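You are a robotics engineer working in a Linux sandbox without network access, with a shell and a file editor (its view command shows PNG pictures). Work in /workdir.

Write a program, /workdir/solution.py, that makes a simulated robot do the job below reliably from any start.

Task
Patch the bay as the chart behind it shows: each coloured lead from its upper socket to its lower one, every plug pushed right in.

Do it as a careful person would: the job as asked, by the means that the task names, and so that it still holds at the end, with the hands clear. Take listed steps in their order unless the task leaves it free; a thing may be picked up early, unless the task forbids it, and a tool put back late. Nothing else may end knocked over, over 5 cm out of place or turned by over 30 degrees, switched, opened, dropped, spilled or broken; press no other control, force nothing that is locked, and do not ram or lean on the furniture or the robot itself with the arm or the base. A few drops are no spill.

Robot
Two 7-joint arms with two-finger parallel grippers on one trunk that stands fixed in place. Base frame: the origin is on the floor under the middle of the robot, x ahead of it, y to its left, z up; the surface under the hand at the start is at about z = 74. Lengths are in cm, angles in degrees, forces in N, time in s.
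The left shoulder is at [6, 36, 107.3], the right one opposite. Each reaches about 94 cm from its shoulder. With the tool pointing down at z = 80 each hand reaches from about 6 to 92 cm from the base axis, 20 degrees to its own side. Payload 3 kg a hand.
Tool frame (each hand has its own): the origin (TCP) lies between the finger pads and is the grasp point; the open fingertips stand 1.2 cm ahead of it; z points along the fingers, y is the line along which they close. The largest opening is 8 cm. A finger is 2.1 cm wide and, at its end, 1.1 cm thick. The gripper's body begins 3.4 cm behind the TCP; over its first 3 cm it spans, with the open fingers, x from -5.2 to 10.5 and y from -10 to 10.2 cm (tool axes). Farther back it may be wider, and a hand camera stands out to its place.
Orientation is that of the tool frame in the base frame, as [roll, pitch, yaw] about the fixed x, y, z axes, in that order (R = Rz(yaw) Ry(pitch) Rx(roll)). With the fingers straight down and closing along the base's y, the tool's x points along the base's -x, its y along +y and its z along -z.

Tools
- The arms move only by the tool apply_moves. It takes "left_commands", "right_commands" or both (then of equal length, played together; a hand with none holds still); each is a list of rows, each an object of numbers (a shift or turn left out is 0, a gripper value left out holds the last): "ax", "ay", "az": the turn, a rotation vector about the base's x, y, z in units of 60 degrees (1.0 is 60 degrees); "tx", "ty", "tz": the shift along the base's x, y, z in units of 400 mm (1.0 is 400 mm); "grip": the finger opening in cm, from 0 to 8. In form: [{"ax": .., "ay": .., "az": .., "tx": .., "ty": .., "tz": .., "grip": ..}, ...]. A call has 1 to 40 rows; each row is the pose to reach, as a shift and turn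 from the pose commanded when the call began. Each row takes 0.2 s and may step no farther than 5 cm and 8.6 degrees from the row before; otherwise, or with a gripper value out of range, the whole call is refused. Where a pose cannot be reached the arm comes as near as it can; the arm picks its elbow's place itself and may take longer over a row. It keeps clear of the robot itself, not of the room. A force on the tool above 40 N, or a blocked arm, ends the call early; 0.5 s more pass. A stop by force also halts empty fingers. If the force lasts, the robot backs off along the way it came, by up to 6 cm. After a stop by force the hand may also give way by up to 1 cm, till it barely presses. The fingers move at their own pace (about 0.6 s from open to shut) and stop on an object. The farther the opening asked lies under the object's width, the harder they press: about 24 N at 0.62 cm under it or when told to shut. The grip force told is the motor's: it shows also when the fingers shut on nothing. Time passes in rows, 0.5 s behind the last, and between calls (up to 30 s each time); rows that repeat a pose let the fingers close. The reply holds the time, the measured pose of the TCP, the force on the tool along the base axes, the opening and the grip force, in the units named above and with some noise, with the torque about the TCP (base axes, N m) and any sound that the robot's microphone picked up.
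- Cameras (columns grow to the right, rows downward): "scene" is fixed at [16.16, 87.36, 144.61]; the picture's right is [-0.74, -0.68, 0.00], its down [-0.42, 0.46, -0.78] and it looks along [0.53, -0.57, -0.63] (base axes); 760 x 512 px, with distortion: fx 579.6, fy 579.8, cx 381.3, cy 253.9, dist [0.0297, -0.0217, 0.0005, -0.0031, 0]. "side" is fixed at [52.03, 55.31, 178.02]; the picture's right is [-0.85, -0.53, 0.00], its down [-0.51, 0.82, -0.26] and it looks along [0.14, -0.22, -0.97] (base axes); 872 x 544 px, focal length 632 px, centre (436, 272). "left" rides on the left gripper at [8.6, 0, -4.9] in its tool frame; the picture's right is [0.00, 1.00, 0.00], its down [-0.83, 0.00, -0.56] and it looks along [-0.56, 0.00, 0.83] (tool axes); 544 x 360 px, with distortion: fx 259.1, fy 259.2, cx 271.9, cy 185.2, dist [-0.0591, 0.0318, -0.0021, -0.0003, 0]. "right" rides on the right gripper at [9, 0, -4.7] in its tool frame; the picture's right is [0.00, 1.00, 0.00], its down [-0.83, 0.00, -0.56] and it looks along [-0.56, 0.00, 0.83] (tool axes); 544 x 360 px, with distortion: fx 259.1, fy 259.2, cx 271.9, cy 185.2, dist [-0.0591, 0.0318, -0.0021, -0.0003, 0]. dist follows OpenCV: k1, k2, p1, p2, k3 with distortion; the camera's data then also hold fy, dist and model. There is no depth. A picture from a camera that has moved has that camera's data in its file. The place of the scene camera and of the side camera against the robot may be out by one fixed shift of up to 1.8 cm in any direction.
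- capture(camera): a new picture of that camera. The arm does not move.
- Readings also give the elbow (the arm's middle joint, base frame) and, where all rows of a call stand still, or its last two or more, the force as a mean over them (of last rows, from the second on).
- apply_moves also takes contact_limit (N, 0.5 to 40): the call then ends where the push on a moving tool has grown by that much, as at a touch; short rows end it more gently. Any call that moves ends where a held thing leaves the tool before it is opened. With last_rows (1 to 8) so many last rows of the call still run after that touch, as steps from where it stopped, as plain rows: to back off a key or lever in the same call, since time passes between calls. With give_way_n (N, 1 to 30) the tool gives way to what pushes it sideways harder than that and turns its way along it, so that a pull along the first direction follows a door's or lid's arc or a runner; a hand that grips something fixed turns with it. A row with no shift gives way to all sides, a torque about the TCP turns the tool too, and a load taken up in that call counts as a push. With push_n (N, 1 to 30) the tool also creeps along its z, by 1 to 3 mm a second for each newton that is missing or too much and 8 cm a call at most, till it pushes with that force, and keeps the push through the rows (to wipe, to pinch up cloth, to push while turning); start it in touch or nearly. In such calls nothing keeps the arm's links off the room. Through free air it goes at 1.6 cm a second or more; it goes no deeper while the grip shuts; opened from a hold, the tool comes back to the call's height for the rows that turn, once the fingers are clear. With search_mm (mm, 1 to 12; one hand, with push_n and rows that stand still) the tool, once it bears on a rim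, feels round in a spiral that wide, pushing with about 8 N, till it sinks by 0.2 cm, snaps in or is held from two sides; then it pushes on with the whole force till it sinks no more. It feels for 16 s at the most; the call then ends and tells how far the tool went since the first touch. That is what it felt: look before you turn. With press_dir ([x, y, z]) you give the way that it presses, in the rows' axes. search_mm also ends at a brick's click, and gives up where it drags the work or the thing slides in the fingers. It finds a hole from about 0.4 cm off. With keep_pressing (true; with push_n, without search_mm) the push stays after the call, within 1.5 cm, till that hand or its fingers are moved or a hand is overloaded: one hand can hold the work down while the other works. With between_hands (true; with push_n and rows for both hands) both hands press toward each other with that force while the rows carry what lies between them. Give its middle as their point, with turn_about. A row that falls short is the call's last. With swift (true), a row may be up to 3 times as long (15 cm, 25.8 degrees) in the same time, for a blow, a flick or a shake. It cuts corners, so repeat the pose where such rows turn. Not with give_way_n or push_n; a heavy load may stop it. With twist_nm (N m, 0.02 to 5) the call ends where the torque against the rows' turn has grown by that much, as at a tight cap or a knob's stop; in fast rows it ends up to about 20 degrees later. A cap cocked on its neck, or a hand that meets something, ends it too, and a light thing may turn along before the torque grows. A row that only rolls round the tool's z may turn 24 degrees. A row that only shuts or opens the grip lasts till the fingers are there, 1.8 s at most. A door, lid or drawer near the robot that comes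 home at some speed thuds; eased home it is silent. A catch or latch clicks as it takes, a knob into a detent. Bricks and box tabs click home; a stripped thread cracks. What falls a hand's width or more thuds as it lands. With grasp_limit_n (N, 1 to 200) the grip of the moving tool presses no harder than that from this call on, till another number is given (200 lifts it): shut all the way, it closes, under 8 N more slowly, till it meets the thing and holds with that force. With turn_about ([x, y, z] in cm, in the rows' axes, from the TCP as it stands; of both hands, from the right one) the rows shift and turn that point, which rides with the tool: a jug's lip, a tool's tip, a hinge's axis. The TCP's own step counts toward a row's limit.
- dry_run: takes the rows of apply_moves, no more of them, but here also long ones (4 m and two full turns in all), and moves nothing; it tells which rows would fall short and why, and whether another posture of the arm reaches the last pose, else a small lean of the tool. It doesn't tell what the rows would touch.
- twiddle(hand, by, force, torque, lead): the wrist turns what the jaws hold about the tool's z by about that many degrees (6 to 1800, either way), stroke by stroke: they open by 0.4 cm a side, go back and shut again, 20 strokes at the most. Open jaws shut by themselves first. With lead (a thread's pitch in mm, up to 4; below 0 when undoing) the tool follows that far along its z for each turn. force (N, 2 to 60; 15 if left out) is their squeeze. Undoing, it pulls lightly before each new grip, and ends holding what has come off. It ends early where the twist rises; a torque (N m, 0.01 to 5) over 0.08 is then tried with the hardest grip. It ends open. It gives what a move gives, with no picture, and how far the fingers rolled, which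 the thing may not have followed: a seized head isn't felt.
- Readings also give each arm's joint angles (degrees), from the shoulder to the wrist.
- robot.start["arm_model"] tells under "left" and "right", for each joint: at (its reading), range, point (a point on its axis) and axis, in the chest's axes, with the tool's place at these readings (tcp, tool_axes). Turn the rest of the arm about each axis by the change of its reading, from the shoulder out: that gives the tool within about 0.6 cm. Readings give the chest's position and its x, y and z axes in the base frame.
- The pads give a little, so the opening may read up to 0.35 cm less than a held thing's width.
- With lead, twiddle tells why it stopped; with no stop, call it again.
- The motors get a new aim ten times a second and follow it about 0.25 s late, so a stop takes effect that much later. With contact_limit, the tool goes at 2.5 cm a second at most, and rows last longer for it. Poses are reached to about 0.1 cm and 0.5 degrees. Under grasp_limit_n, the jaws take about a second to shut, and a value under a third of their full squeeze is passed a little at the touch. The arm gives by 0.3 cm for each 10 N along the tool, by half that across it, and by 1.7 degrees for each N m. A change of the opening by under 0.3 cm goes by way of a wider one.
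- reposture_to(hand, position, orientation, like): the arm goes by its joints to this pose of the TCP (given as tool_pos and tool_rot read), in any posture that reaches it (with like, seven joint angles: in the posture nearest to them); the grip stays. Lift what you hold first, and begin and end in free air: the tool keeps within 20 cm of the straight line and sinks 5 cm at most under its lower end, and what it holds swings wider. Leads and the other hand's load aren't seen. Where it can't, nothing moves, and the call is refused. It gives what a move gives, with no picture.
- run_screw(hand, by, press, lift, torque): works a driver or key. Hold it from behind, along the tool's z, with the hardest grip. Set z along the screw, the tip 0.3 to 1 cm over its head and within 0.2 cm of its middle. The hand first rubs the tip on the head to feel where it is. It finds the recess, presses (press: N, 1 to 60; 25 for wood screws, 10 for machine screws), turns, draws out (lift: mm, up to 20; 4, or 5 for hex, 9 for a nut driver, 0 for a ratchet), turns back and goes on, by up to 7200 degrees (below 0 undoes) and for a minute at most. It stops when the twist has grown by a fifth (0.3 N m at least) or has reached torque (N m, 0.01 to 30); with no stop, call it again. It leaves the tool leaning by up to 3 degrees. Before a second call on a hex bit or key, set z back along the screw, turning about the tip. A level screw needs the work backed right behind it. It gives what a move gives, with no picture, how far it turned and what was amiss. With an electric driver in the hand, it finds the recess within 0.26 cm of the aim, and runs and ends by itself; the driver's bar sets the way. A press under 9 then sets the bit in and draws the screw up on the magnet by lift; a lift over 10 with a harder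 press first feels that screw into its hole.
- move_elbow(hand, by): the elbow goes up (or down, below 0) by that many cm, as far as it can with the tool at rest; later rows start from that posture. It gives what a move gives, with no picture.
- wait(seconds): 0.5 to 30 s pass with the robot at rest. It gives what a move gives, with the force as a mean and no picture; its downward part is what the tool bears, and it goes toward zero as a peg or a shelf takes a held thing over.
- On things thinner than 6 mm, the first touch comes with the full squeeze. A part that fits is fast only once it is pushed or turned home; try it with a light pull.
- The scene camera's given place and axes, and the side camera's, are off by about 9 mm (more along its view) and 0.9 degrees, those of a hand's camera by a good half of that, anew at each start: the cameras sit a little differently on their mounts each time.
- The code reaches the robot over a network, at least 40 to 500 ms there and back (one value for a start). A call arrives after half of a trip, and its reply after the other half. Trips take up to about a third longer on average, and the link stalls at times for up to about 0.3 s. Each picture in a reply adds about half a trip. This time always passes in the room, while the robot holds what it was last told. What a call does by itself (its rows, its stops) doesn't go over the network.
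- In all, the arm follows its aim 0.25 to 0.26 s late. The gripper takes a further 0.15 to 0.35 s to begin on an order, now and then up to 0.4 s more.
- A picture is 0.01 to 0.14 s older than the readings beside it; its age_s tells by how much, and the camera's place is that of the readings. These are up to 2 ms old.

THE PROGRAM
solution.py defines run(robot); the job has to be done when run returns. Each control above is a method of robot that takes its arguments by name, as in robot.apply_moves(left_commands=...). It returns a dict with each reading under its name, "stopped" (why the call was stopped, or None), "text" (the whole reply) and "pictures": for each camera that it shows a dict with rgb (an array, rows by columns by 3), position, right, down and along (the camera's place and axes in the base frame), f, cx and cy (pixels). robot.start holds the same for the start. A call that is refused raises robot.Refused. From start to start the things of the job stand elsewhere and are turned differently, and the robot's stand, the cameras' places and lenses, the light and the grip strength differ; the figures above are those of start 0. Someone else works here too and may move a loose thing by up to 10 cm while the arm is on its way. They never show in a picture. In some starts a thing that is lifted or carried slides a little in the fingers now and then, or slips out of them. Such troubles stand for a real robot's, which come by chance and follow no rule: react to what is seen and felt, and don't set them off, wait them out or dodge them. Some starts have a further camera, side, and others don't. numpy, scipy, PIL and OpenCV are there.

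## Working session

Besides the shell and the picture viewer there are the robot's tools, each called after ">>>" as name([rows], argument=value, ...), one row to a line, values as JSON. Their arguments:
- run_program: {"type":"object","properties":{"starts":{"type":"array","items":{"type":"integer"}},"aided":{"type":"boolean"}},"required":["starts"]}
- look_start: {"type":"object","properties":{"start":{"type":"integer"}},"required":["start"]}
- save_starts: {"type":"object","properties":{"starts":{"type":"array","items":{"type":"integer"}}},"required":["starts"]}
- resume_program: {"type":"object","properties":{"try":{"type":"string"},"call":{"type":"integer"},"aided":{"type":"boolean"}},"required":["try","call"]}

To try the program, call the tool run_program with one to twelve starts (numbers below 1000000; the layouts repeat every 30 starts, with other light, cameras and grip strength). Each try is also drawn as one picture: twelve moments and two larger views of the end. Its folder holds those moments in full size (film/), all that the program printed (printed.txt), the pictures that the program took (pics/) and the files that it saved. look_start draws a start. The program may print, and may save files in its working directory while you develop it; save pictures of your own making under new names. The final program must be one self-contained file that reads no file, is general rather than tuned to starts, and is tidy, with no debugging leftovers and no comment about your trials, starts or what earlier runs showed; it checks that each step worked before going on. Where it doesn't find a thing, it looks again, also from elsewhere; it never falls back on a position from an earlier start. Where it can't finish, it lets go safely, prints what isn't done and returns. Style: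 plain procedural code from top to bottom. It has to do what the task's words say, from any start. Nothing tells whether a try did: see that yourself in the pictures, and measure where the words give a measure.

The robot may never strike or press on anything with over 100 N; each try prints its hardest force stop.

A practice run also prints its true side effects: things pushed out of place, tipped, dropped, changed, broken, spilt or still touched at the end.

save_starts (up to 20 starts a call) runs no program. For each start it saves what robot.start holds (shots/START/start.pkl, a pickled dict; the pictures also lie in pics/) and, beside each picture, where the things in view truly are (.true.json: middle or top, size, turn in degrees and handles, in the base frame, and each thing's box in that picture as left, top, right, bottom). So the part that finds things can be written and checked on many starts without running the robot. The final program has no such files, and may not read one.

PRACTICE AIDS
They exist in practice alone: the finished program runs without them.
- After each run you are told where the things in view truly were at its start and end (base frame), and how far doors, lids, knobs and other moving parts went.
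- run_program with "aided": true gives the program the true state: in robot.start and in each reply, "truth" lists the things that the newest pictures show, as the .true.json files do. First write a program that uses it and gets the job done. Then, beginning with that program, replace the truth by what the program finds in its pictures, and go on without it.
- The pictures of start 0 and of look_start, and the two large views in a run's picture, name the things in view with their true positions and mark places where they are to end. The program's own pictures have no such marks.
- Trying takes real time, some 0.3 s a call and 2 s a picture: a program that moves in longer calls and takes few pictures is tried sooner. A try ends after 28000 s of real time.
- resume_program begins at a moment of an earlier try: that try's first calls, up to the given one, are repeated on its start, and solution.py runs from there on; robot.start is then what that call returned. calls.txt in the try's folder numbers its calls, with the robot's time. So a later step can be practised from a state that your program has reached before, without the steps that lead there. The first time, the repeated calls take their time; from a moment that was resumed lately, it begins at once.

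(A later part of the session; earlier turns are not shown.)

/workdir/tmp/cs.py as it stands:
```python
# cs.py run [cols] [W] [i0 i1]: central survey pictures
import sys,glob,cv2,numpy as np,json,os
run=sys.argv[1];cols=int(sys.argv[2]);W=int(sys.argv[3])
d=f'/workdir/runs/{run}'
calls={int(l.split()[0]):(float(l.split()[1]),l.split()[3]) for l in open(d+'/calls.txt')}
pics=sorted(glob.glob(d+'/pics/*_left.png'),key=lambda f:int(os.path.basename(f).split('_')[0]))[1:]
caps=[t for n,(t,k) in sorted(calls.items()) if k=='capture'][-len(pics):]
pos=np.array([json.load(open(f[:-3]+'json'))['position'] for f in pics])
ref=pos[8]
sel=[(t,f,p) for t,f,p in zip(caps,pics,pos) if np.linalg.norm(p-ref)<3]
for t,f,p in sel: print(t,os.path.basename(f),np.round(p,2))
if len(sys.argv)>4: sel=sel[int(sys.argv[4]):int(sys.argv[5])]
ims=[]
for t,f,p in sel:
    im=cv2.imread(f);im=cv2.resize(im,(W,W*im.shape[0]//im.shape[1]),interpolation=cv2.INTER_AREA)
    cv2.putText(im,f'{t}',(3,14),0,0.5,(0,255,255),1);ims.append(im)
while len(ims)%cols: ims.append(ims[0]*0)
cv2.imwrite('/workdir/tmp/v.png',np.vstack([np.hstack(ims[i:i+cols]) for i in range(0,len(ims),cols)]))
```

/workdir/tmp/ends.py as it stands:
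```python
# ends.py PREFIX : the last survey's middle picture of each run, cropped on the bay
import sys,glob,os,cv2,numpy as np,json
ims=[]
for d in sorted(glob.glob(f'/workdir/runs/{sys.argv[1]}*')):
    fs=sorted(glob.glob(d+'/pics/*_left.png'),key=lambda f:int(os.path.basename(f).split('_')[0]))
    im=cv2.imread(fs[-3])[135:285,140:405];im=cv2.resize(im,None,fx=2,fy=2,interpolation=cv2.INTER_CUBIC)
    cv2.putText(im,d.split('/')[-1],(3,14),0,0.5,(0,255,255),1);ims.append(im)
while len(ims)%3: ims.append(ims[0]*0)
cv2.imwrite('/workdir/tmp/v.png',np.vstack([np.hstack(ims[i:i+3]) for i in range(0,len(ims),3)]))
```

View /workdir/tmp/v.png

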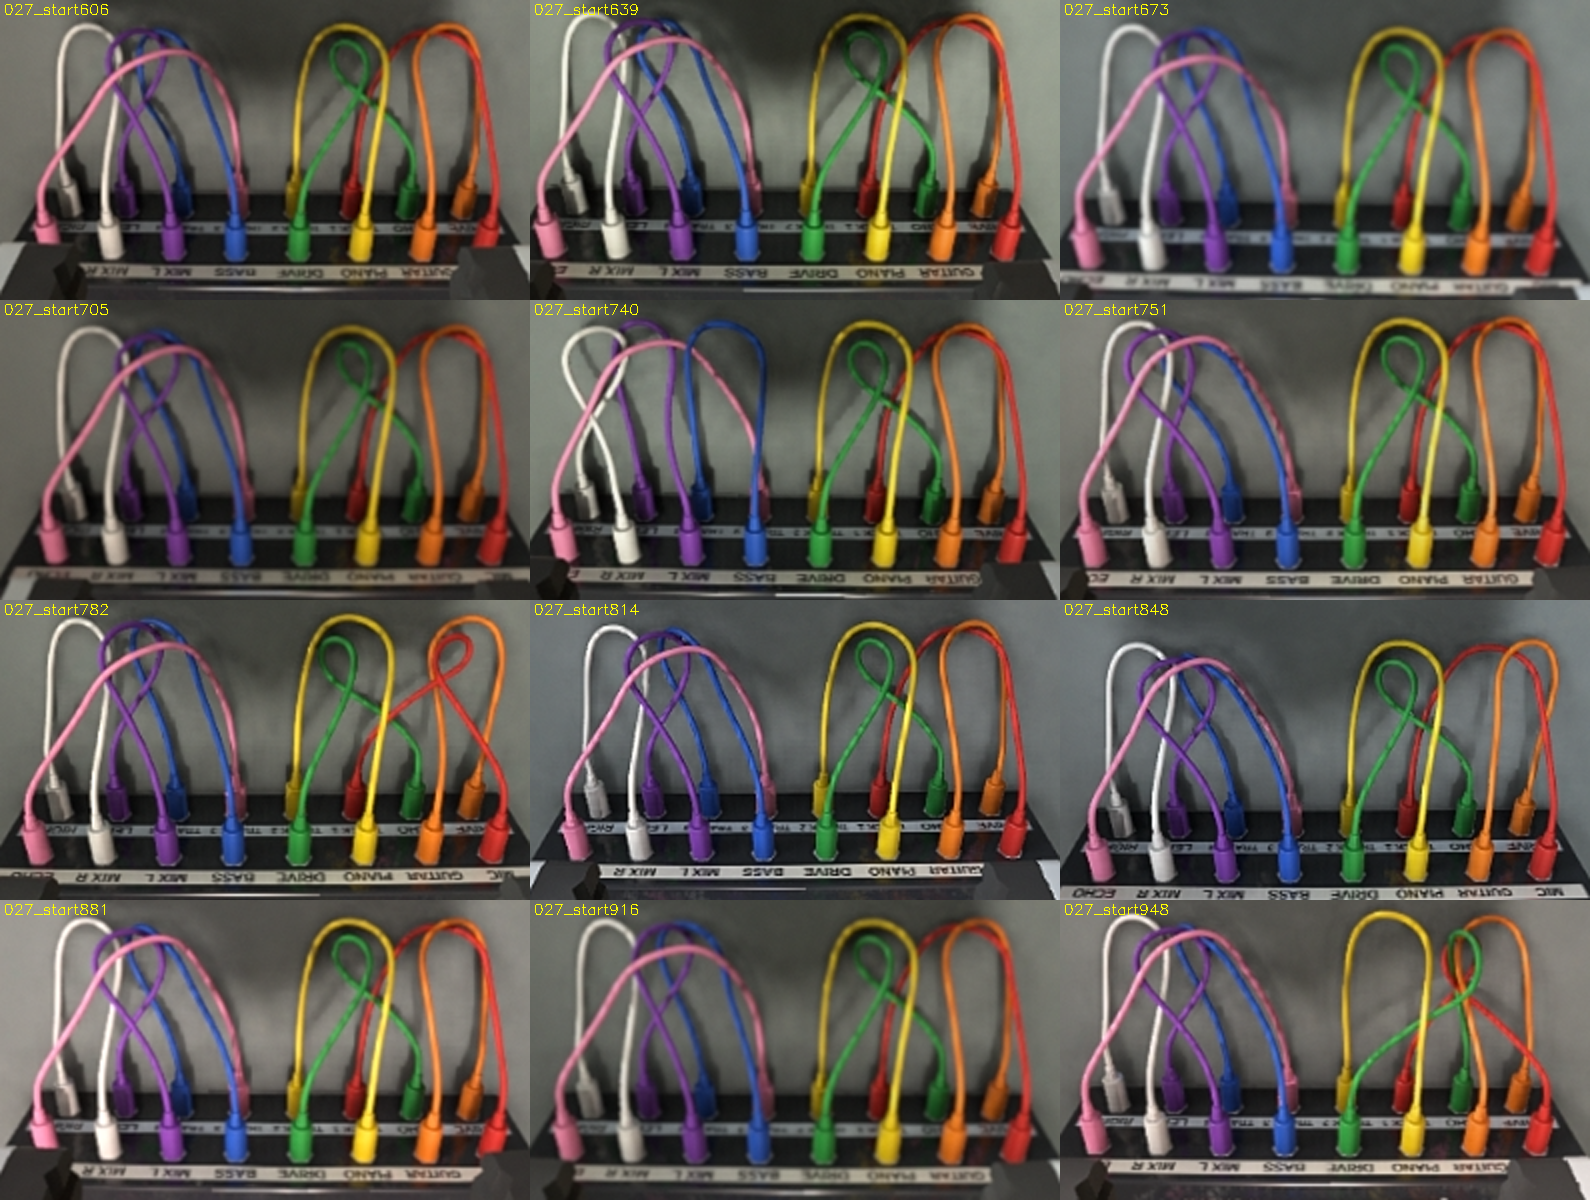

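>>> run_program(starts=[1012,2003,3024,4015,5007,6029,7002,8024,9017,10009,11001,12015], aided=false)

```text
start 1012: the program ran to its end; ended at 1276 s after 538 calls; force stops 0; side effects: none; picture: runs/028_start1012/film.png
truly, at the start (base frame, cm): red patch lead middle [67.0, 56.9, 74.3]; red plug middle [76.5, 59.0, 74.7], turned -90.0 degrees; red plug middle [76.5, 54.7, 74.7], turned -90.0 degrees; orange patch lead middle [67.0, 13.9, 74.3]; orange plug middle [76.5, 16.0, 74.7], turned -90.0 degrees; orange plug middle [76.5, 11.7, 74.7], turned -90.0 degrees; yellow patch lead middle [67.0, 39.7, 74.3]; yellow plug middle [76.5, 41.8, 74.7], turned -90.0 degrees; yellow plug middle [76.5, 37.5, 74.7], turned -90.0 degrees; green patch lead middle [67.0, 22.4, 74.3]; green plug middle [76.5, 24.6, 74.7], turned -90.0 degrees; green plug middle [76.5, 20.3, 74.7], turned -90.0 degrees; blue patch lead middle [63.1, 67.5, 74.3]; blue plug middle [72.5, 69.5, 74.7], turned -91.0 degrees; blue plug middle [72.4, 65.2, 74.7], turned -91.0 degrees; purple patch lead middle [64.3, 1.1, 74.3]
truly, at the end (base frame, cm): red patch lead middle [73.9, 46.2, 76.9]; red plug middle [82.8, 50.1, 81.0], turned -90.0 degrees; red plug middle [82.8, 41.7, 76.8], turned -90.0 degrees; orange patch lead middle [73.8, 47.4, 77.1]; orange plug middle [82.8, 50.1, 76.8], turned -90.0 degrees; orange plug middle [82.8, 45.9, 81.0], turned -90.0 degrees; yellow patch lead middle [73.9, 40.2, 76.8]; yellow plug middle [82.8, 41.7, 81.0], turned -90.0 degrees; yellow plug middle [82.8, 37.5, 76.8], turned -90.0 degrees; green patch lead middle [74.8, 40.7, 77.3]; green plug middle [82.8, 37.5, 81.0], turned -91.0 degrees; green plug middle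 [82.8, 45.8, 76.8], turned -90.0 degrees; blue patch lead middle [74.1, 29.2, 77.6]; blue plug middle [82.8, 33.3, 81.0], turned -90.0 degrees; blue plug middle [82.8, 29.1, 76.8], turned -90.0 degrees; purple patch lead middle [74.0, 27.1, 77.3]
The bay is patched as the chart shows.

start 2003: the program ran to its end; ended at 1481 s after 540 calls; force stops 0; side effects: none; picture: runs/028_start2003/film.png
truly, at the start (base frame, cm): red patch lead middle [67.0, 56.9, 74.3]; red plug middle [76.5, 59.0, 74.7], turned -90.0 degrees; red plug middle [76.5, 54.7, 74.7], turned -90.0 degrees; orange patch lead middle [67.0, 13.9, 74.3]; orange plug middle [76.5, 16.0, 74.7], turned -90.0 degrees; orange plug middle [76.5, 11.7, 74.7], turned -90.0 degrees; yellow patch lead middle [67.0, 39.7, 74.3]; yellow plug middle [76.5, 41.8, 74.7], turned -90.0 degrees; yellow plug middle [76.5, 37.5, 74.7], turned -90.0 degrees; green patch lead middle [67.0, 22.4, 74.3]; green plug middle [76.5, 24.6, 74.7], turned -90.0 degrees; green plug middle [76.5, 20.3, 74.7], turned -90.0 degrees; blue patch lead middle [70.3, 69.7, 74.3]; blue plug middle [79.1, 65.7, 74.7], turned -127.0 degrees; blue plug middle [76.5, 62.2, 74.7], turned -127.0 degrees; purple patch lead middle [66.7, -0.3, 74.3]
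truly, at the end (base frame, cm): red patch lead middle [74.0, 46.2, 76.8]; red plug middle [82.8, 50.1, 81.0], turned -90.0 degrees; red plug middle [82.8, 41.7, 76.8], turned -90.0 degrees; orange patch lead middle [73.8, 47.4, 77.1]; orange plug middle [82.8, 50.1, 76.8], turned -90.0 degrees; orange plug middle [82.8, 45.9, 81.0], turned -90.0 degrees; yellow patch lead middle [73.9, 40.3, 76.9]; yellow plug middle [82.8, 41.7, 81.0], turned -90.0 degrees; yellow plug middle [82.8, 37.5, 76.8], turned -90.0 degrees; green patch lead middle [74.4, 41.2, 77.5]; green plug middle [82.8, 37.5, 81.0], turned -90.0 degrees; green plug middle [82.8, 45.8, 76.8], turned -90.0 degrees; blue patch lead middle [74.1, 29.4, 77.2]; blue plug middle [82.8, 33.3, 81.0], turned -90.0 degrees; blue plug middle [82.8, 29.1, 76.8], turned -90.0 degrees; purple patch lead middle [74.3, 26.6, 77.4]
The bay is patched as the chart shows.

start 3024: the program ran to its end; ended at 1270 s after 542 calls; force stops 0; side effects: none; picture: runs/028_start3024/film.png
truly, at the start (base frame, cm): red patch lead middle [67.1, 56.8, 74.3]; red plug middle [76.5, 59.0, 74.7], turned -90.0 degrees; red plug middle [76.5, 54.7, 74.7], turned -90.0 degrees; orange patch lead middle [67.0, 13.9, 74.3]; orange plug middle [76.5, 16.0, 74.7], turned -90.0 degrees; orange plug middle [76.5, 11.7, 74.7], turned -90.0 degrees; yellow patch lead middle [67.1, 39.7, 74.3]; yellow plug middle [76.5, 41.8, 74.7], turned -90.0 degrees; yellow plug middle [76.5, 37.5, 74.7], turned -90.0 degrees; green patch lead middle [67.1, 22.4, 74.3]; green plug middle [76.5, 24.6, 74.7], turned -90.0 degrees; green plug middle [76.5, 20.3, 74.7], turned -90.0 degrees; blue patch lead middle [67.4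, 64.9, 74.3]; blue plug middle [75.4, 70.2, 74.7], turned -69.0 degrees; blue plug middle [76.9, 66.2, 74.7], turned -69.0 degrees; purple patch lead middle [73.0, 6.6, 74.3]
truly, at the end (base frame, cm): red patch lead middle [74.2, 45.6, 77.7]; red plug middle [82.8, 41.6, 76.8], turned -90.0 degrees; red plug middle [82.8, 50.0, 81.0], turned -90.0 degrees; orange patch lead middle [74.2, 47.8, 76.5]; orange plug middle [82.8, 50.0, 76.8], turned -90.0 degrees; orange plug middle [82.8, 45.8, 81.0], turned -89.0 degrees; yellow patch lead middle [73.8, 40.0, 77.0]; yellow plug middle [82.8, 41.6, 81.0], turned -90.0 degrees; yellow plug middle [82.8, 37.4, 76.8], turned -90.0 degrees; green patch lead middle [75.0, 40.5, 76.9]; green plug middle [82.8, 37.4, 81.0], turned -90.0 degrees; green plug middle [82.8, 45.8, 76.8], turned -90.0 degrees; blue patch lead middle [73.6, 31.4, 77.5]; blue plug middle [82.8, 33.2, 81.0], turned -90.0 degrees; blue plug middle [82.8, 29.0, 76.8], turned -90.0 degrees; purple patch lead middle [73.9, 27.1, 77.8]
The bay is patched as the chart shows.

start 4015: the program ran to its end; ended at 1381 s after 580 calls; force stops 0; side effects: none; picture: runs/028_start4015/film.png
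truly, at the start (base frame, cm): red patch lead middle [67.1, 56.8, 74.3]; red plug middle [76.5, 59.0, 74.7], turned -90.0 degrees; red plug middle [76.5, 54.7, 74.7], turned -90.0 degrees; orange patch lead middle [67.0, 13.9, 74.3]; orange plug middle [76.5, 16.0, 74.7], turned -90.0 degrees; orange plug middle [76.5, 11.7, 74.7], turned -90.0 degrees; yellow patch lead middle [67.1, 39.7, 74.3]; yellow plug middle [76.5, 41.8, 74.7], turned -90.0 degrees; yellow plug middle [76.5, 37.5, 74.7], turned -90.0 degrees; green patch lead middle [67.1, 22.4, 74.3]; green plug middle [76.5, 24.6, 74.7], turned -90.0 degrees; green plug middle [76.5, 20.3, 74.7], turned -90.0 degrees; blue patch lead middle [68.8, 73.9, 74.3]; blue plug middle [77.8, 70.4, 74.7], turned -124.0 degrees; blue plug middle [75.4, 66.8, 74.7], turned -124.0 degrees; purple patch lead middle [65.3, -1.1, 74.3]
truly, at the end (base frame, cm): red patch lead middle [74.0, 46.3, 76.7]; red plug middle [82.8, 50.0, 81.0], turned -90.0 degrees; red plug middle [82.8, 41.6, 76.8], turned -90.0 degrees; orange patch lead middle [73.8, 47.4, 77.1]; orange plug middle [82.8, 50.0, 76.8], turned -90.0 degrees; orange plug middle [82.8, 45.8, 81.0], turned -90.0 degrees; yellow patch lead middle [73.9, 40.3, 76.9]; yellow plug middle [82.8, 41.6, 81.0], turned -90.0 degrees; yellow plug middle [82.8, 37.4, 76.8], turned -90.0 degrees; green patch lead middle [74.5, 41.0, 77.4]; green plug middle [82.8, 37.5, 81.0], turned -90.0 degrees; green plug middle [82.8, 45.8, 76.8], turned -90.0 degrees; blue patch lead middle [73.9, 29.8, 77.4]; blue plug middle [82.8, 33.2, 81.0], turned -90.0 degrees; blue plug middle [82.8, 29.0, 76.8], turned -90.0 degrees; purple patch lead middle [74.1, 26.9, 77.5]
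The bay is patched as the chart shows.

start 5007: the program ran to its end; ended at 1286 s after 554 calls; force stops 0; side effects: none; picture: runs/028_start5007/film.png
truly, at the start (base frame, cm): red patch lead middle [67.1, 56.8, 74.3]; red plug middle [76.5, 59.0, 74.7], turned -90.0 degrees; red plug middle [76.5, 54.7, 74.7], turned -90.0 degrees; orange patch lead middle [67.0, 13.9, 74.3]; orange plug middle [76.5, 16.0, 74.7], turned -90.0 degrees; orange plug middle [76.5, 11.7, 74.7], turned -90.0 degrees; yellow patch lead middle [67.1, 39.7, 74.3]; yellow plug middle [76.5, 41.8, 74.7], turned -90.0 degrees; yellow plug middle [76.5, 37.5, 74.7], turned -90.0 degrees; green patch lead middle [67.1, 22.4, 74.3]; green plug middle [76.5, 24.6, 74.7], turned -90.0 degrees; green plug middle [76.5, 20.3, 74.7], turned -90.0 degrees; blue patch lead middle [68.6, 68.2, 74.3]; blue plug middle [78.0, 66.0, 74.7], turned -116.0 degrees; blue plug middle [76.1, 62.1, 74.7], turned -116.0 degrees; purple patch lead middle [70.7, -0.9, 74.3]
truly, at the end (base frame, cm): red patch lead middle [74.0, 46.2, 76.9]; red plug middle [82.8, 50.0, 81.0], turned -90.0 degrees; red plug middle [82.8, 41.6, 76.8], turned -90.0 degrees; orange patch lead middle [73.8, 47.5, 77.0]; orange plug middle [82.8, 50.0, 76.8], turned -90.0 degrees; orange plug middle [82.8, 45.8, 81.0], turned -90.0 degrees; yellow patch lead middle [73.9, 40.2, 76.9]; yellow plug middle [82.8, 41.6, 81.0], turned -90.0 degrees; yellow plug middle [82.8, 37.4, 76.8], turned -90.0 degrees; green patch lead middle [74.5, 41.0, 77.5]; green plug middle [82.8, 37.5, 81.0], turned -90.0 degrees; green plug middle [82.8, 45.8, 76.8], turned -90.0 degrees; blue patch lead middle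 [73.9, 29.8, 77.2]; blue plug middle [82.8, 33.2, 81.0], turned -90.0 degrees; blue plug middle [82.8, 29.0, 76.8], turned -90.0 degrees; purple patch lead middle [74.1, 27.1, 77.4]
The bay is patched as the chart shows.

start 6029: the program ran to its end; ended at 1213 s after 536 calls; force stops 0; side effects: none; picture: runs/028_start6029/film.png
truly, at the start (base frame, cm): red patch lead middle [67.0, 56.9, 74.3]; red plug middle [76.5, 59.0, 74.7], turned -90.0 degrees; red plug middle [76.5, 54.7, 74.7], turned -90.0 degrees; orange patch lead middle [67.0, 13.9, 74.3]; orange plug middle [76.5, 16.0, 74.7], turned -90.0 degrees; orange plug middle [76.5, 11.7, 74.7], turned -90.0 degrees; yellow patch lead middle [67.0, 39.7, 74.3]; yellow plug middle [76.5, 41.8, 74.7], turned -90.0 degrees; yellow plug middle [76.5, 37.5, 74.7], turned -90.0 degrees; green patch lead middle [67.0, 22.4, 74.3]; green plug middle [76.5, 24.6, 74.7], turned -90.0 degrees; green plug middle [76.5, 20.3, 74.7], turned -90.0 degrees; blue patch lead middle [69.8, 65.4, 74.3]; blue plug middle [78.4, 69.8, 74.7], turned -76.0 degrees; blue plug middle [79.5, 65.6, 74.7], turned -76.0 degrees; purple patch lead middle [71.2, 4.6, 74.3]
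truly, at the end (base frame, cm): red patch lead middle [74.0, 46.2, 76.8]; red plug middle [82.8, 50.1, 81.0], turned -90.0 degrees; red plug middle [82.8, 41.7, 76.8], turned -90.0 degrees; orange patch lead middle [73.8, 47.3, 77.0]; orange plug middle [82.8, 50.1, 76.8], turned -90.0 degrees; orange plug middle [82.8, 45.9, 81.0], turned -90.0 degrees; yellow patch lead middle [73.9, 40.3, 76.9]; yellow plug middle [82.8, 41.7, 81.0], turned -90.0 degrees; yellow plug middle [82.8, 37.5, 76.8], turned -90.0 degrees; green patch lead middle [74.3, 41.3, 77.6]; green plug middle [82.8, 37.5, 81.0], turned -90.0 degrees; green plug middle [82.8, 45.8, 76.8], turned -90.0 degrees; blue patch lead middle [74.1, 29.4, 77.2]; blue plug middle [82.8, 33.3, 81.0], turned -90.0 degrees; blue plug middle [82.8, 29.1, 76.8], turned -90.0 degrees; purple patch lead middle [74.3, 26.6, 77.5]
The bay is patched as the chart shows.

start 7002: the program ran to its end; ended at 2066 s after 839 calls; force stops 0; side effects: none; picture: runs/028_start7002/film.png
truly, at the start (base frame, cm): red patch lead middle [67.0, 56.8, 74.5]; red plug middle [76.4, 59.0, 74.7], turned -90.0 degrees; red plug middle [76.5, 54.7, 74.7], turned -90.0 degrees; orange patch lead middle [69.6, 11.5, 74.5]; orange plug middle [78.9, 14.4, 74.7], turned -84.0 degrees; orange plug middle [79.2, 9.8, 74.7], turned -89.0 degrees; yellow patch lead middle [67.1, 39.7, 74.3]; yellow plug middle [76.5, 41.8, 74.7], turned -90.0 degrees; yellow plug middle [76.5, 37.5, 74.7], turned -90.0 degrees; green patch lead middle [65.9, 22.6, 74.3]; green plug middle [75.2, 25.3, 74.7], turned -87.0 degrees; green plug middle [75.4, 21.0, 74.7], turned -87.0 degrees; blue patch lead middle [67.8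, 62.9, 74.5]; blue plug middle [74.0, 70.5, 74.7], turned -51.0 degrees; blue plug middle [76.3, 66.9, 74.7], turned -53.0 degrees; purple patch lead middle [75.7, 6.9, 74.3]
truly, at the end (base frame, cm): red patch lead middle [75.1, 47.4, 77.0]; red plug middle [82.8, 41.7, 76.8], turned -90.0 degrees; red plug middle [82.8, 50.0, 81.0], turned -90.0 degrees; orange patch lead middle [73.9, 47.2, 76.8]; orange plug middle [82.8, 50.0, 76.8], turned -90.0 degrees; orange plug middle [82.8, 45.8, 81.0], turned -90.0 degrees; yellow patch lead middle [73.8, 40.0, 77.1]; yellow plug middle [82.8, 41.6, 81.0], turned -90.0 degrees; yellow plug middle [82.8, 37.4, 76.8], turned -90.0 degrees; green patch lead middle [74.9, 40.4, 77.0]; green plug middle [82.8, 37.4, 81.0], turned -90.0 degrees; green plug middle [82.8, 45.8, 76.8], turned -90.0 degrees; blue patch lead middle [73.6, 31.6, 77.6]; blue plug middle [82.8, 33.2, 81.0], turned -90.0 degrees; blue plug middle [82.8, 29.0, 76.8], turned -90.0 degrees; purple patch lead middle [74.3, 27.5, 76.9]
The bay is patched as the chart shows.

start 8024: the program ran to its end; ended at 1404 s after 597 calls; force stops 0; side effects: none; picture: runs/028_start8024/film.png
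truly, at the start (base frame, cm): red patch lead middle [75.3, 63.7, 74.3]; red plug middle [84.7, 65.7, 74.7], turned -91.0 degrees; red plug middle [84.7, 61.4, 74.7], turned -91.0 degrees; orange patch lead middle [67.2, 12.8, 74.4]; orange plug middle [76.4, 16.3, 74.7], turned -79.0 degrees; orange plug middle [76.7, 11.9, 74.7], turned -84.0 degrees; yellow patch lead middle [67.0, 39.7, 74.3]; yellow plug middle [76.5, 41.8, 74.7], turned -90.0 degrees; yellow plug middle [76.5, 37.5, 74.7], turned -90.0 degrees; green patch lead middle [67.0, 22.4, 74.3]; green plug middle [76.5, 24.6, 74.7], turned -90.0 degrees; green plug middle [76.5, 20.3, 74.7], turned -90.0 degrees; blue patch lead middle [65.6, 70.0, 74.3]; blue plug middle [75.2, 71.3, 74.7], turned -95.0 degrees; blue plug middle [74.8, 67.0, 74.7], turned -95.0 degrees; purple patch lead middle [74.8, 10.1, 74.9]
truly, at the end (base frame, cm): red patch lead middle [73.7, 45.5, 77.7]; red plug middle [82.8, 50.1, 81.0], turned -90.0 degrees; red plug middle [82.8, 41.7, 76.8], turned -90.0 degrees; orange patch lead middle [75.1, 45.9, 77.8]; orange plug middle [82.8, 50.1, 76.8], turned -90.0 degrees; orange plug middle [82.8, 45.9, 81.0], turned 90.0 degrees; yellow patch lead middle [73.9, 40.0, 76.9]; yellow plug middle [82.8, 41.7, 81.0], turned -90.0 degrees; yellow plug middle [82.8, 37.5, 76.8], turned -90.0 degrees; green patch lead middle [73.8, 41.7, 77.2]; green plug middle [82.8, 45.9, 76.8], turned -90.0 degrees; green plug middle [82.8, 37.5, 81.0], turned -90.0 degrees; blue patch lead middle [74.0, 29.7, 77.1]; blue plug middle [82.8, 33.3, 81.0], turned -90.0 degrees; blue plug middle [82.8, 29.1, 76.8], turned -90.0 degrees; purple patch lead middle [73.6, 27.5, 77.8]
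The bay is patched as the chart shows.

start 9017: the program ran to its end; ended at 1618 s after 705 calls; force stops 1, the hardest at 50 N; side effects: none; picture: runs/028_start9017/film.png
truly, at the start (base frame, cm): red patch lead middle [69.0, 56.0, 74.3]; red plug middle [77.7, 60.3, 74.7], turned -76.0 degrees; red plug middle [78.7, 56.2, 74.7], turned -76.0 degrees; orange patch lead middle [67.0, 13.9, 74.3]; orange plug middle [76.5, 16.0, 74.7], turned -90.0 degrees; orange plug middle [76.5, 11.7, 74.7], turned -90.0 degrees; yellow patch lead middle [66.5, 35.4, 74.3]; yellow plug middle [74.8, 40.3, 74.7], turned -72.0 degrees; yellow plug middle [76.1, 36.2, 74.7], turned -72.0 degrees; green patch lead middle [67.0, 22.4, 74.3]; green plug middle [76.5, 24.6, 74.7], turned -90.0 degrees; green plug middle [76.5, 20.3, 74.7], turned -90.0 degrees; blue patch lead middle [68.3, 68.9, 74.3]; blue plug middle [77.4, 72.1, 74.7], turned -83.0 degrees; blue plug middle [77.9, 67.8, 74.7], turned -83.0 degrees; purple patch lead middle [73.7, -0.1, 74.3]
truly, at the end (base frame, cm): red patch lead middle [74.0, 45.1, 78.5]; red plug middle [82.8, 41.7, 76.8], turned -90.0 degrees; red plug middle [82.8, 50.0, 81.0], turned -90.0 degrees; orange patch lead middle [74.1, 47.4, 76.5]; orange plug middle [82.8, 50.1, 76.8], turned -90.0 degrees; orange plug middle [82.8, 45.9, 81.0], turned -90.0 degrees; yellow patch lead middle [74.1, 41.0, 76.8]; yellow plug middle [82.8, 41.7, 81.0], turned -90.0 degrees; yellow plug middle [82.8, 37.5, 76.8], turned -90.0 degrees; green patch lead middle [74.9, 42.1, 77.0]; green plug middle [82.8, 37.5, 81.0], turned -90.0 degrees; green plug middle [82.8, 45.8, 76.8], turned -90.0 degrees; blue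 patch lead middle [74.1, 29.2, 77.6]; blue plug middle [82.8, 33.3, 81.0], turned -90.0 degrees; blue plug middle [82.8, 29.1, 76.8], turned -90.0 degrees; purple patch lead middle [74.0, 27.2, 77.3]
The bay is patched as the chart shows.

start 10009: the program ran to its end; ended at 1348 s after 567 calls; force stops 0; side effects: none; picture: runs/028_start10009/film.png
truly, at the start (base frame, cm): red patch lead middle [73.8, 61.8, 74.3]; red plug middle [83.4, 63.6, 74.7], turned -112.0 degrees; red plug middle [81.8, 59.6, 74.7], turned -112.0 degrees; orange patch lead middle [69.3, 14.4, 74.3]; orange plug middle [79.0, 14.0, 74.7], turned -105.0 degrees; orange plug middle [77.9, 9.9, 74.7], turned -105.0 degrees; yellow patch lead middle [67.0, 39.7, 74.3]; yellow plug middle [76.5, 41.8, 74.7], turned -90.0 degrees; yellow plug middle [76.5, 37.5, 74.7], turned -90.0 degrees; green patch lead middle [65.8, 24.6, 74.3]; green plug middle [75.5, 25.5, 74.7], turned -97.0 degrees; green plug middle [74.9, 21.2, 74.7], turned -97.0 degrees; blue patch lead middle [64.7, 64.0, 74.3]; blue plug middle [73.6, 67.9, 74.7], turned -79.0 degrees; blue plug middle [74.4, 63.6, 74.7], turned -79.0 degrees; purple patch lead middle [66.5, 8.7, 74.3]
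truly, at the end (base frame, cm): red patch lead middle [74.9, 47.0, 77.4]; red plug middle [82.8, 41.7, 76.8], turned -90.0 degrees; red plug middle [82.8, 50.0, 81.0], turned -90.0 degrees; orange patch lead middle [73.8, 47.4, 77.1]; orange plug middle [82.8, 50.1, 76.8], turned -90.0 degrees; orange plug middle [82.8, 45.9, 81.0], turned -90.0 degrees; yellow patch lead middle [73.8, 40.2, 77.0]; yellow plug middle [82.8, 41.7, 81.0], turned -90.0 degrees; yellow plug middle [82.8, 37.5, 76.8], turned -90.0 degrees; green patch lead middle [74.9, 40.5, 76.9]; green plug middle [82.8, 37.5, 81.0], turned -90.0 degrees; green plug middle [82.8, 45.8, 76.8], turned -90.0 degrees; blue patch lead middle [74.0, 29.5, 77.2]; blue plug middle [82.8, 33.3, 81.0], turned -90.0 degrees; blue plug middle [82.8, 29.1, 76.8], turned -90.0 degrees; purple patch lead middle [74.2, 26.7, 77.5]
The bay is patched as the chart shows.

start 11001: the program ran to its end; ended at 1534 s after 581 calls; force stops 0; side effects: none; picture: runs/028_start11001/film.png
truly, at the start (base frame, cm): red patch lead middle [67.1, 56.8, 74.3]; red plug middle [76.5, 59.0, 74.7], turned -90.0 degrees; red plug middle [76.5, 54.7, 74.7], turned -90.0 degrees; orange patch lead middle [73.1, 19.7, 74.8]; orange plug middle [80.3, 14.6, 74.8], turned 65.0 degrees; orange plug middle [78.9, 12.3, 74.7], turned 29.0 degrees; yellow patch lead middle [67.1, 39.7, 74.3]; yellow plug middle [76.5, 41.8, 74.7], turned -90.0 degrees; yellow plug middle [76.5, 37.5, 74.7], turned -90.0 degrees; green patch lead middle [67.2, 21.3, 74.4]; green plug middle [76.5, 24.4, 74.7], turned -83.0 degrees; green plug middle [76.5, 21.2, 74.7], turned -78.0 degrees; blue patch lead middle [70.2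, 63.4, 74.3]; blue plug middle [78.0, 69.2, 74.7], turned -66.0 degrees; blue plug middle [79.7, 65.2, 74.7], turned -66.0 degrees; purple patch lead middle [64.0, 7.1, 74.3]
truly, at the end (base frame, cm): red patch lead middle [73.8, 45.8, 77.5]; red plug middle [82.8, 50.0, 81.0], turned -90.0 degrees; red plug middle [82.8, 41.6, 76.8], turned -90.0 degrees; orange patch lead middle [75.1, 45.4, 77.4]; orange plug middle [82.8, 45.8, 81.0], turned 90.0 degrees; orange plug middle [82.8, 50.0, 76.8], turned 90.0 degrees; yellow patch lead middle [74.2, 39.7, 77.0]; yellow plug middle [82.8, 37.4, 76.8], turned -90.0 degrees; yellow plug middle [82.8, 41.6, 81.0], turned -90.0 degrees; green patch lead middle [73.8, 41.3, 77.2]; green plug middle [82.8, 45.8, 76.8], turned -90.0 degrees; green plug middle [82.8, 37.4, 81.0], turned -90.0 degrees; blue patch lead middle [74.0, 31.6, 77.6]; blue plug middle [82.8, 29.0, 76.8], turned -90.0 degrees; blue plug middle [82.8, 33.2, 81.0], turned -90.0 degrees; purple patch lead middle [74.0, 27.4, 77.4]
The bay is patched as the chart shows.

start 12015: the program ran to its end; ended at 1361 s after 568 calls; force stops 0; side effects: none; picture: runs/028_start12015/film.png
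truly, at the start (base frame, cm): red patch lead middle [67.1, 56.8, 74.3]; red plug middle [76.5, 59.0, 74.7], turned -90.0 degrees; red plug middle [76.5, 54.7, 74.7], turned -90.0 degrees; orange patch lead middle [67.9, 12.3, 74.3]; orange plug middle [76.6, 16.4, 74.7], turned -78.0 degrees; orange plug middle [77.6, 12.2, 74.7], turned -78.0 degrees; yellow patch lead middle [67.1, 39.7, 74.3]; yellow plug middle [76.5, 41.8, 74.7], turned -90.0 degrees; yellow plug middle [76.5, 37.5, 74.7], turned -90.0 degrees; green patch lead middle [67.1, 22.4, 74.3]; green plug middle [76.5, 24.6, 74.7], turned -90.0 degrees; green plug middle [76.5, 20.3, 74.7], turned -90.0 degrees; blue patch lead middle [72.4, 73.5, 74.3]; blue plug middle [81.8, 71.3, 74.7], turned -116.0 degrees; blue plug middle [79.9, 67.4, 74.7], turned -116.0 degrees; purple patch lead middle [62.7, 10.8, 74.5]
truly, at the end (base frame, cm): red patch lead middle [74.0, 46.2, 76.7]; red plug middle [82.8, 50.0, 81.0], turned -90.0 degrees; red plug middle [82.8, 41.6, 76.8], turned -90.0 degrees; orange patch lead middle [73.8, 47.5, 77.0]; orange plug middle [82.8, 50.0, 76.8], turned -90.0 degrees; orange plug middle [82.8, 45.8, 81.0], turned -90.0 degrees; yellow patch lead middle [73.9, 40.3, 76.9]; yellow plug middle [82.8, 41.6, 81.0], turned -90.0 degrees; yellow plug middle [82.8, 37.4, 76.8], turned -90.0 degrees; green patch lead middle [74.5, 41.1, 77.3]; green plug middle [82.8, 37.4, 81.0], turned -90.0 degrees; green plug middle [82.8, 45.8, 76.8], turned -90.0 degrees; blue patch lead middle [74.0, 29.6, 77.4]; blue plug middle [82.8, 33.2, 81.0], turned -90.0 degrees; blue plug middle [82.8, 29.0, 76.8], turned -90.0 degrees; purple patch lead middle [74.2, 26.7, 77.4]
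The bay is patched as the chart shows.
```

```bash
cd /workdir; python3 tmp/ends.py 028; cp tmp/v.png tmp/v_ends.png; python3 tmp/cs.py 028_start9017 5 360
```

```text
30.8 023_left.png [ 58.08  35.34 105.98]
121.1 068_left.png [ 58.06  35.25 106.  ]
192.0 099_left.png [ 57.98  35.31 106.13]
281.0 140_left.png [ 58.08  35.16 106.08]
371.2 179_left.png [ 58.09  35.36 106.07]
459.2 218_left.png [ 58.11  35.22 106.08]
528.6 252_left.png [ 58.03  35.19 106.03]
619.0 289_left.png [ 58.1   35.29 106.03]
689.3 323_left.png [ 58.28  35.59 106.13]
728.3 343_left.png [ 58.04  35.15 106.04]
770.8 363_left.png [ 57.87  34.99 106.08]
835.0 393_left.png [ 58.04  35.28 105.83]
906.1 427_left.png [ 58.13  35.08 105.8 ]
946.6 448_left.png [ 58.05  35.2  105.98]
990.2 470_left.png [ 58.15  35.21 105.98]
1033.0 491_left.png [ 57.98  35.4  105.85]
1102.7 525_left.png [ 58.02  35.24 105.9 ]
1183.0 560_left.png [ 57.92  35.4  106.28]
1267.9 595_left.png [ 58.25  35.09 106.05]
1356.8 632_left.png [ 58.33  35.24 105.89]
1420.0 664_left.png [ 57.98  35.24 106.12]
1488.6 696_left.png [ 57.96  35.12 106.06]
1553.7 729_left.png [ 57.97  35.12 105.99]
1613.7 759_left.png [ 58.08  35.21 105.95]
```

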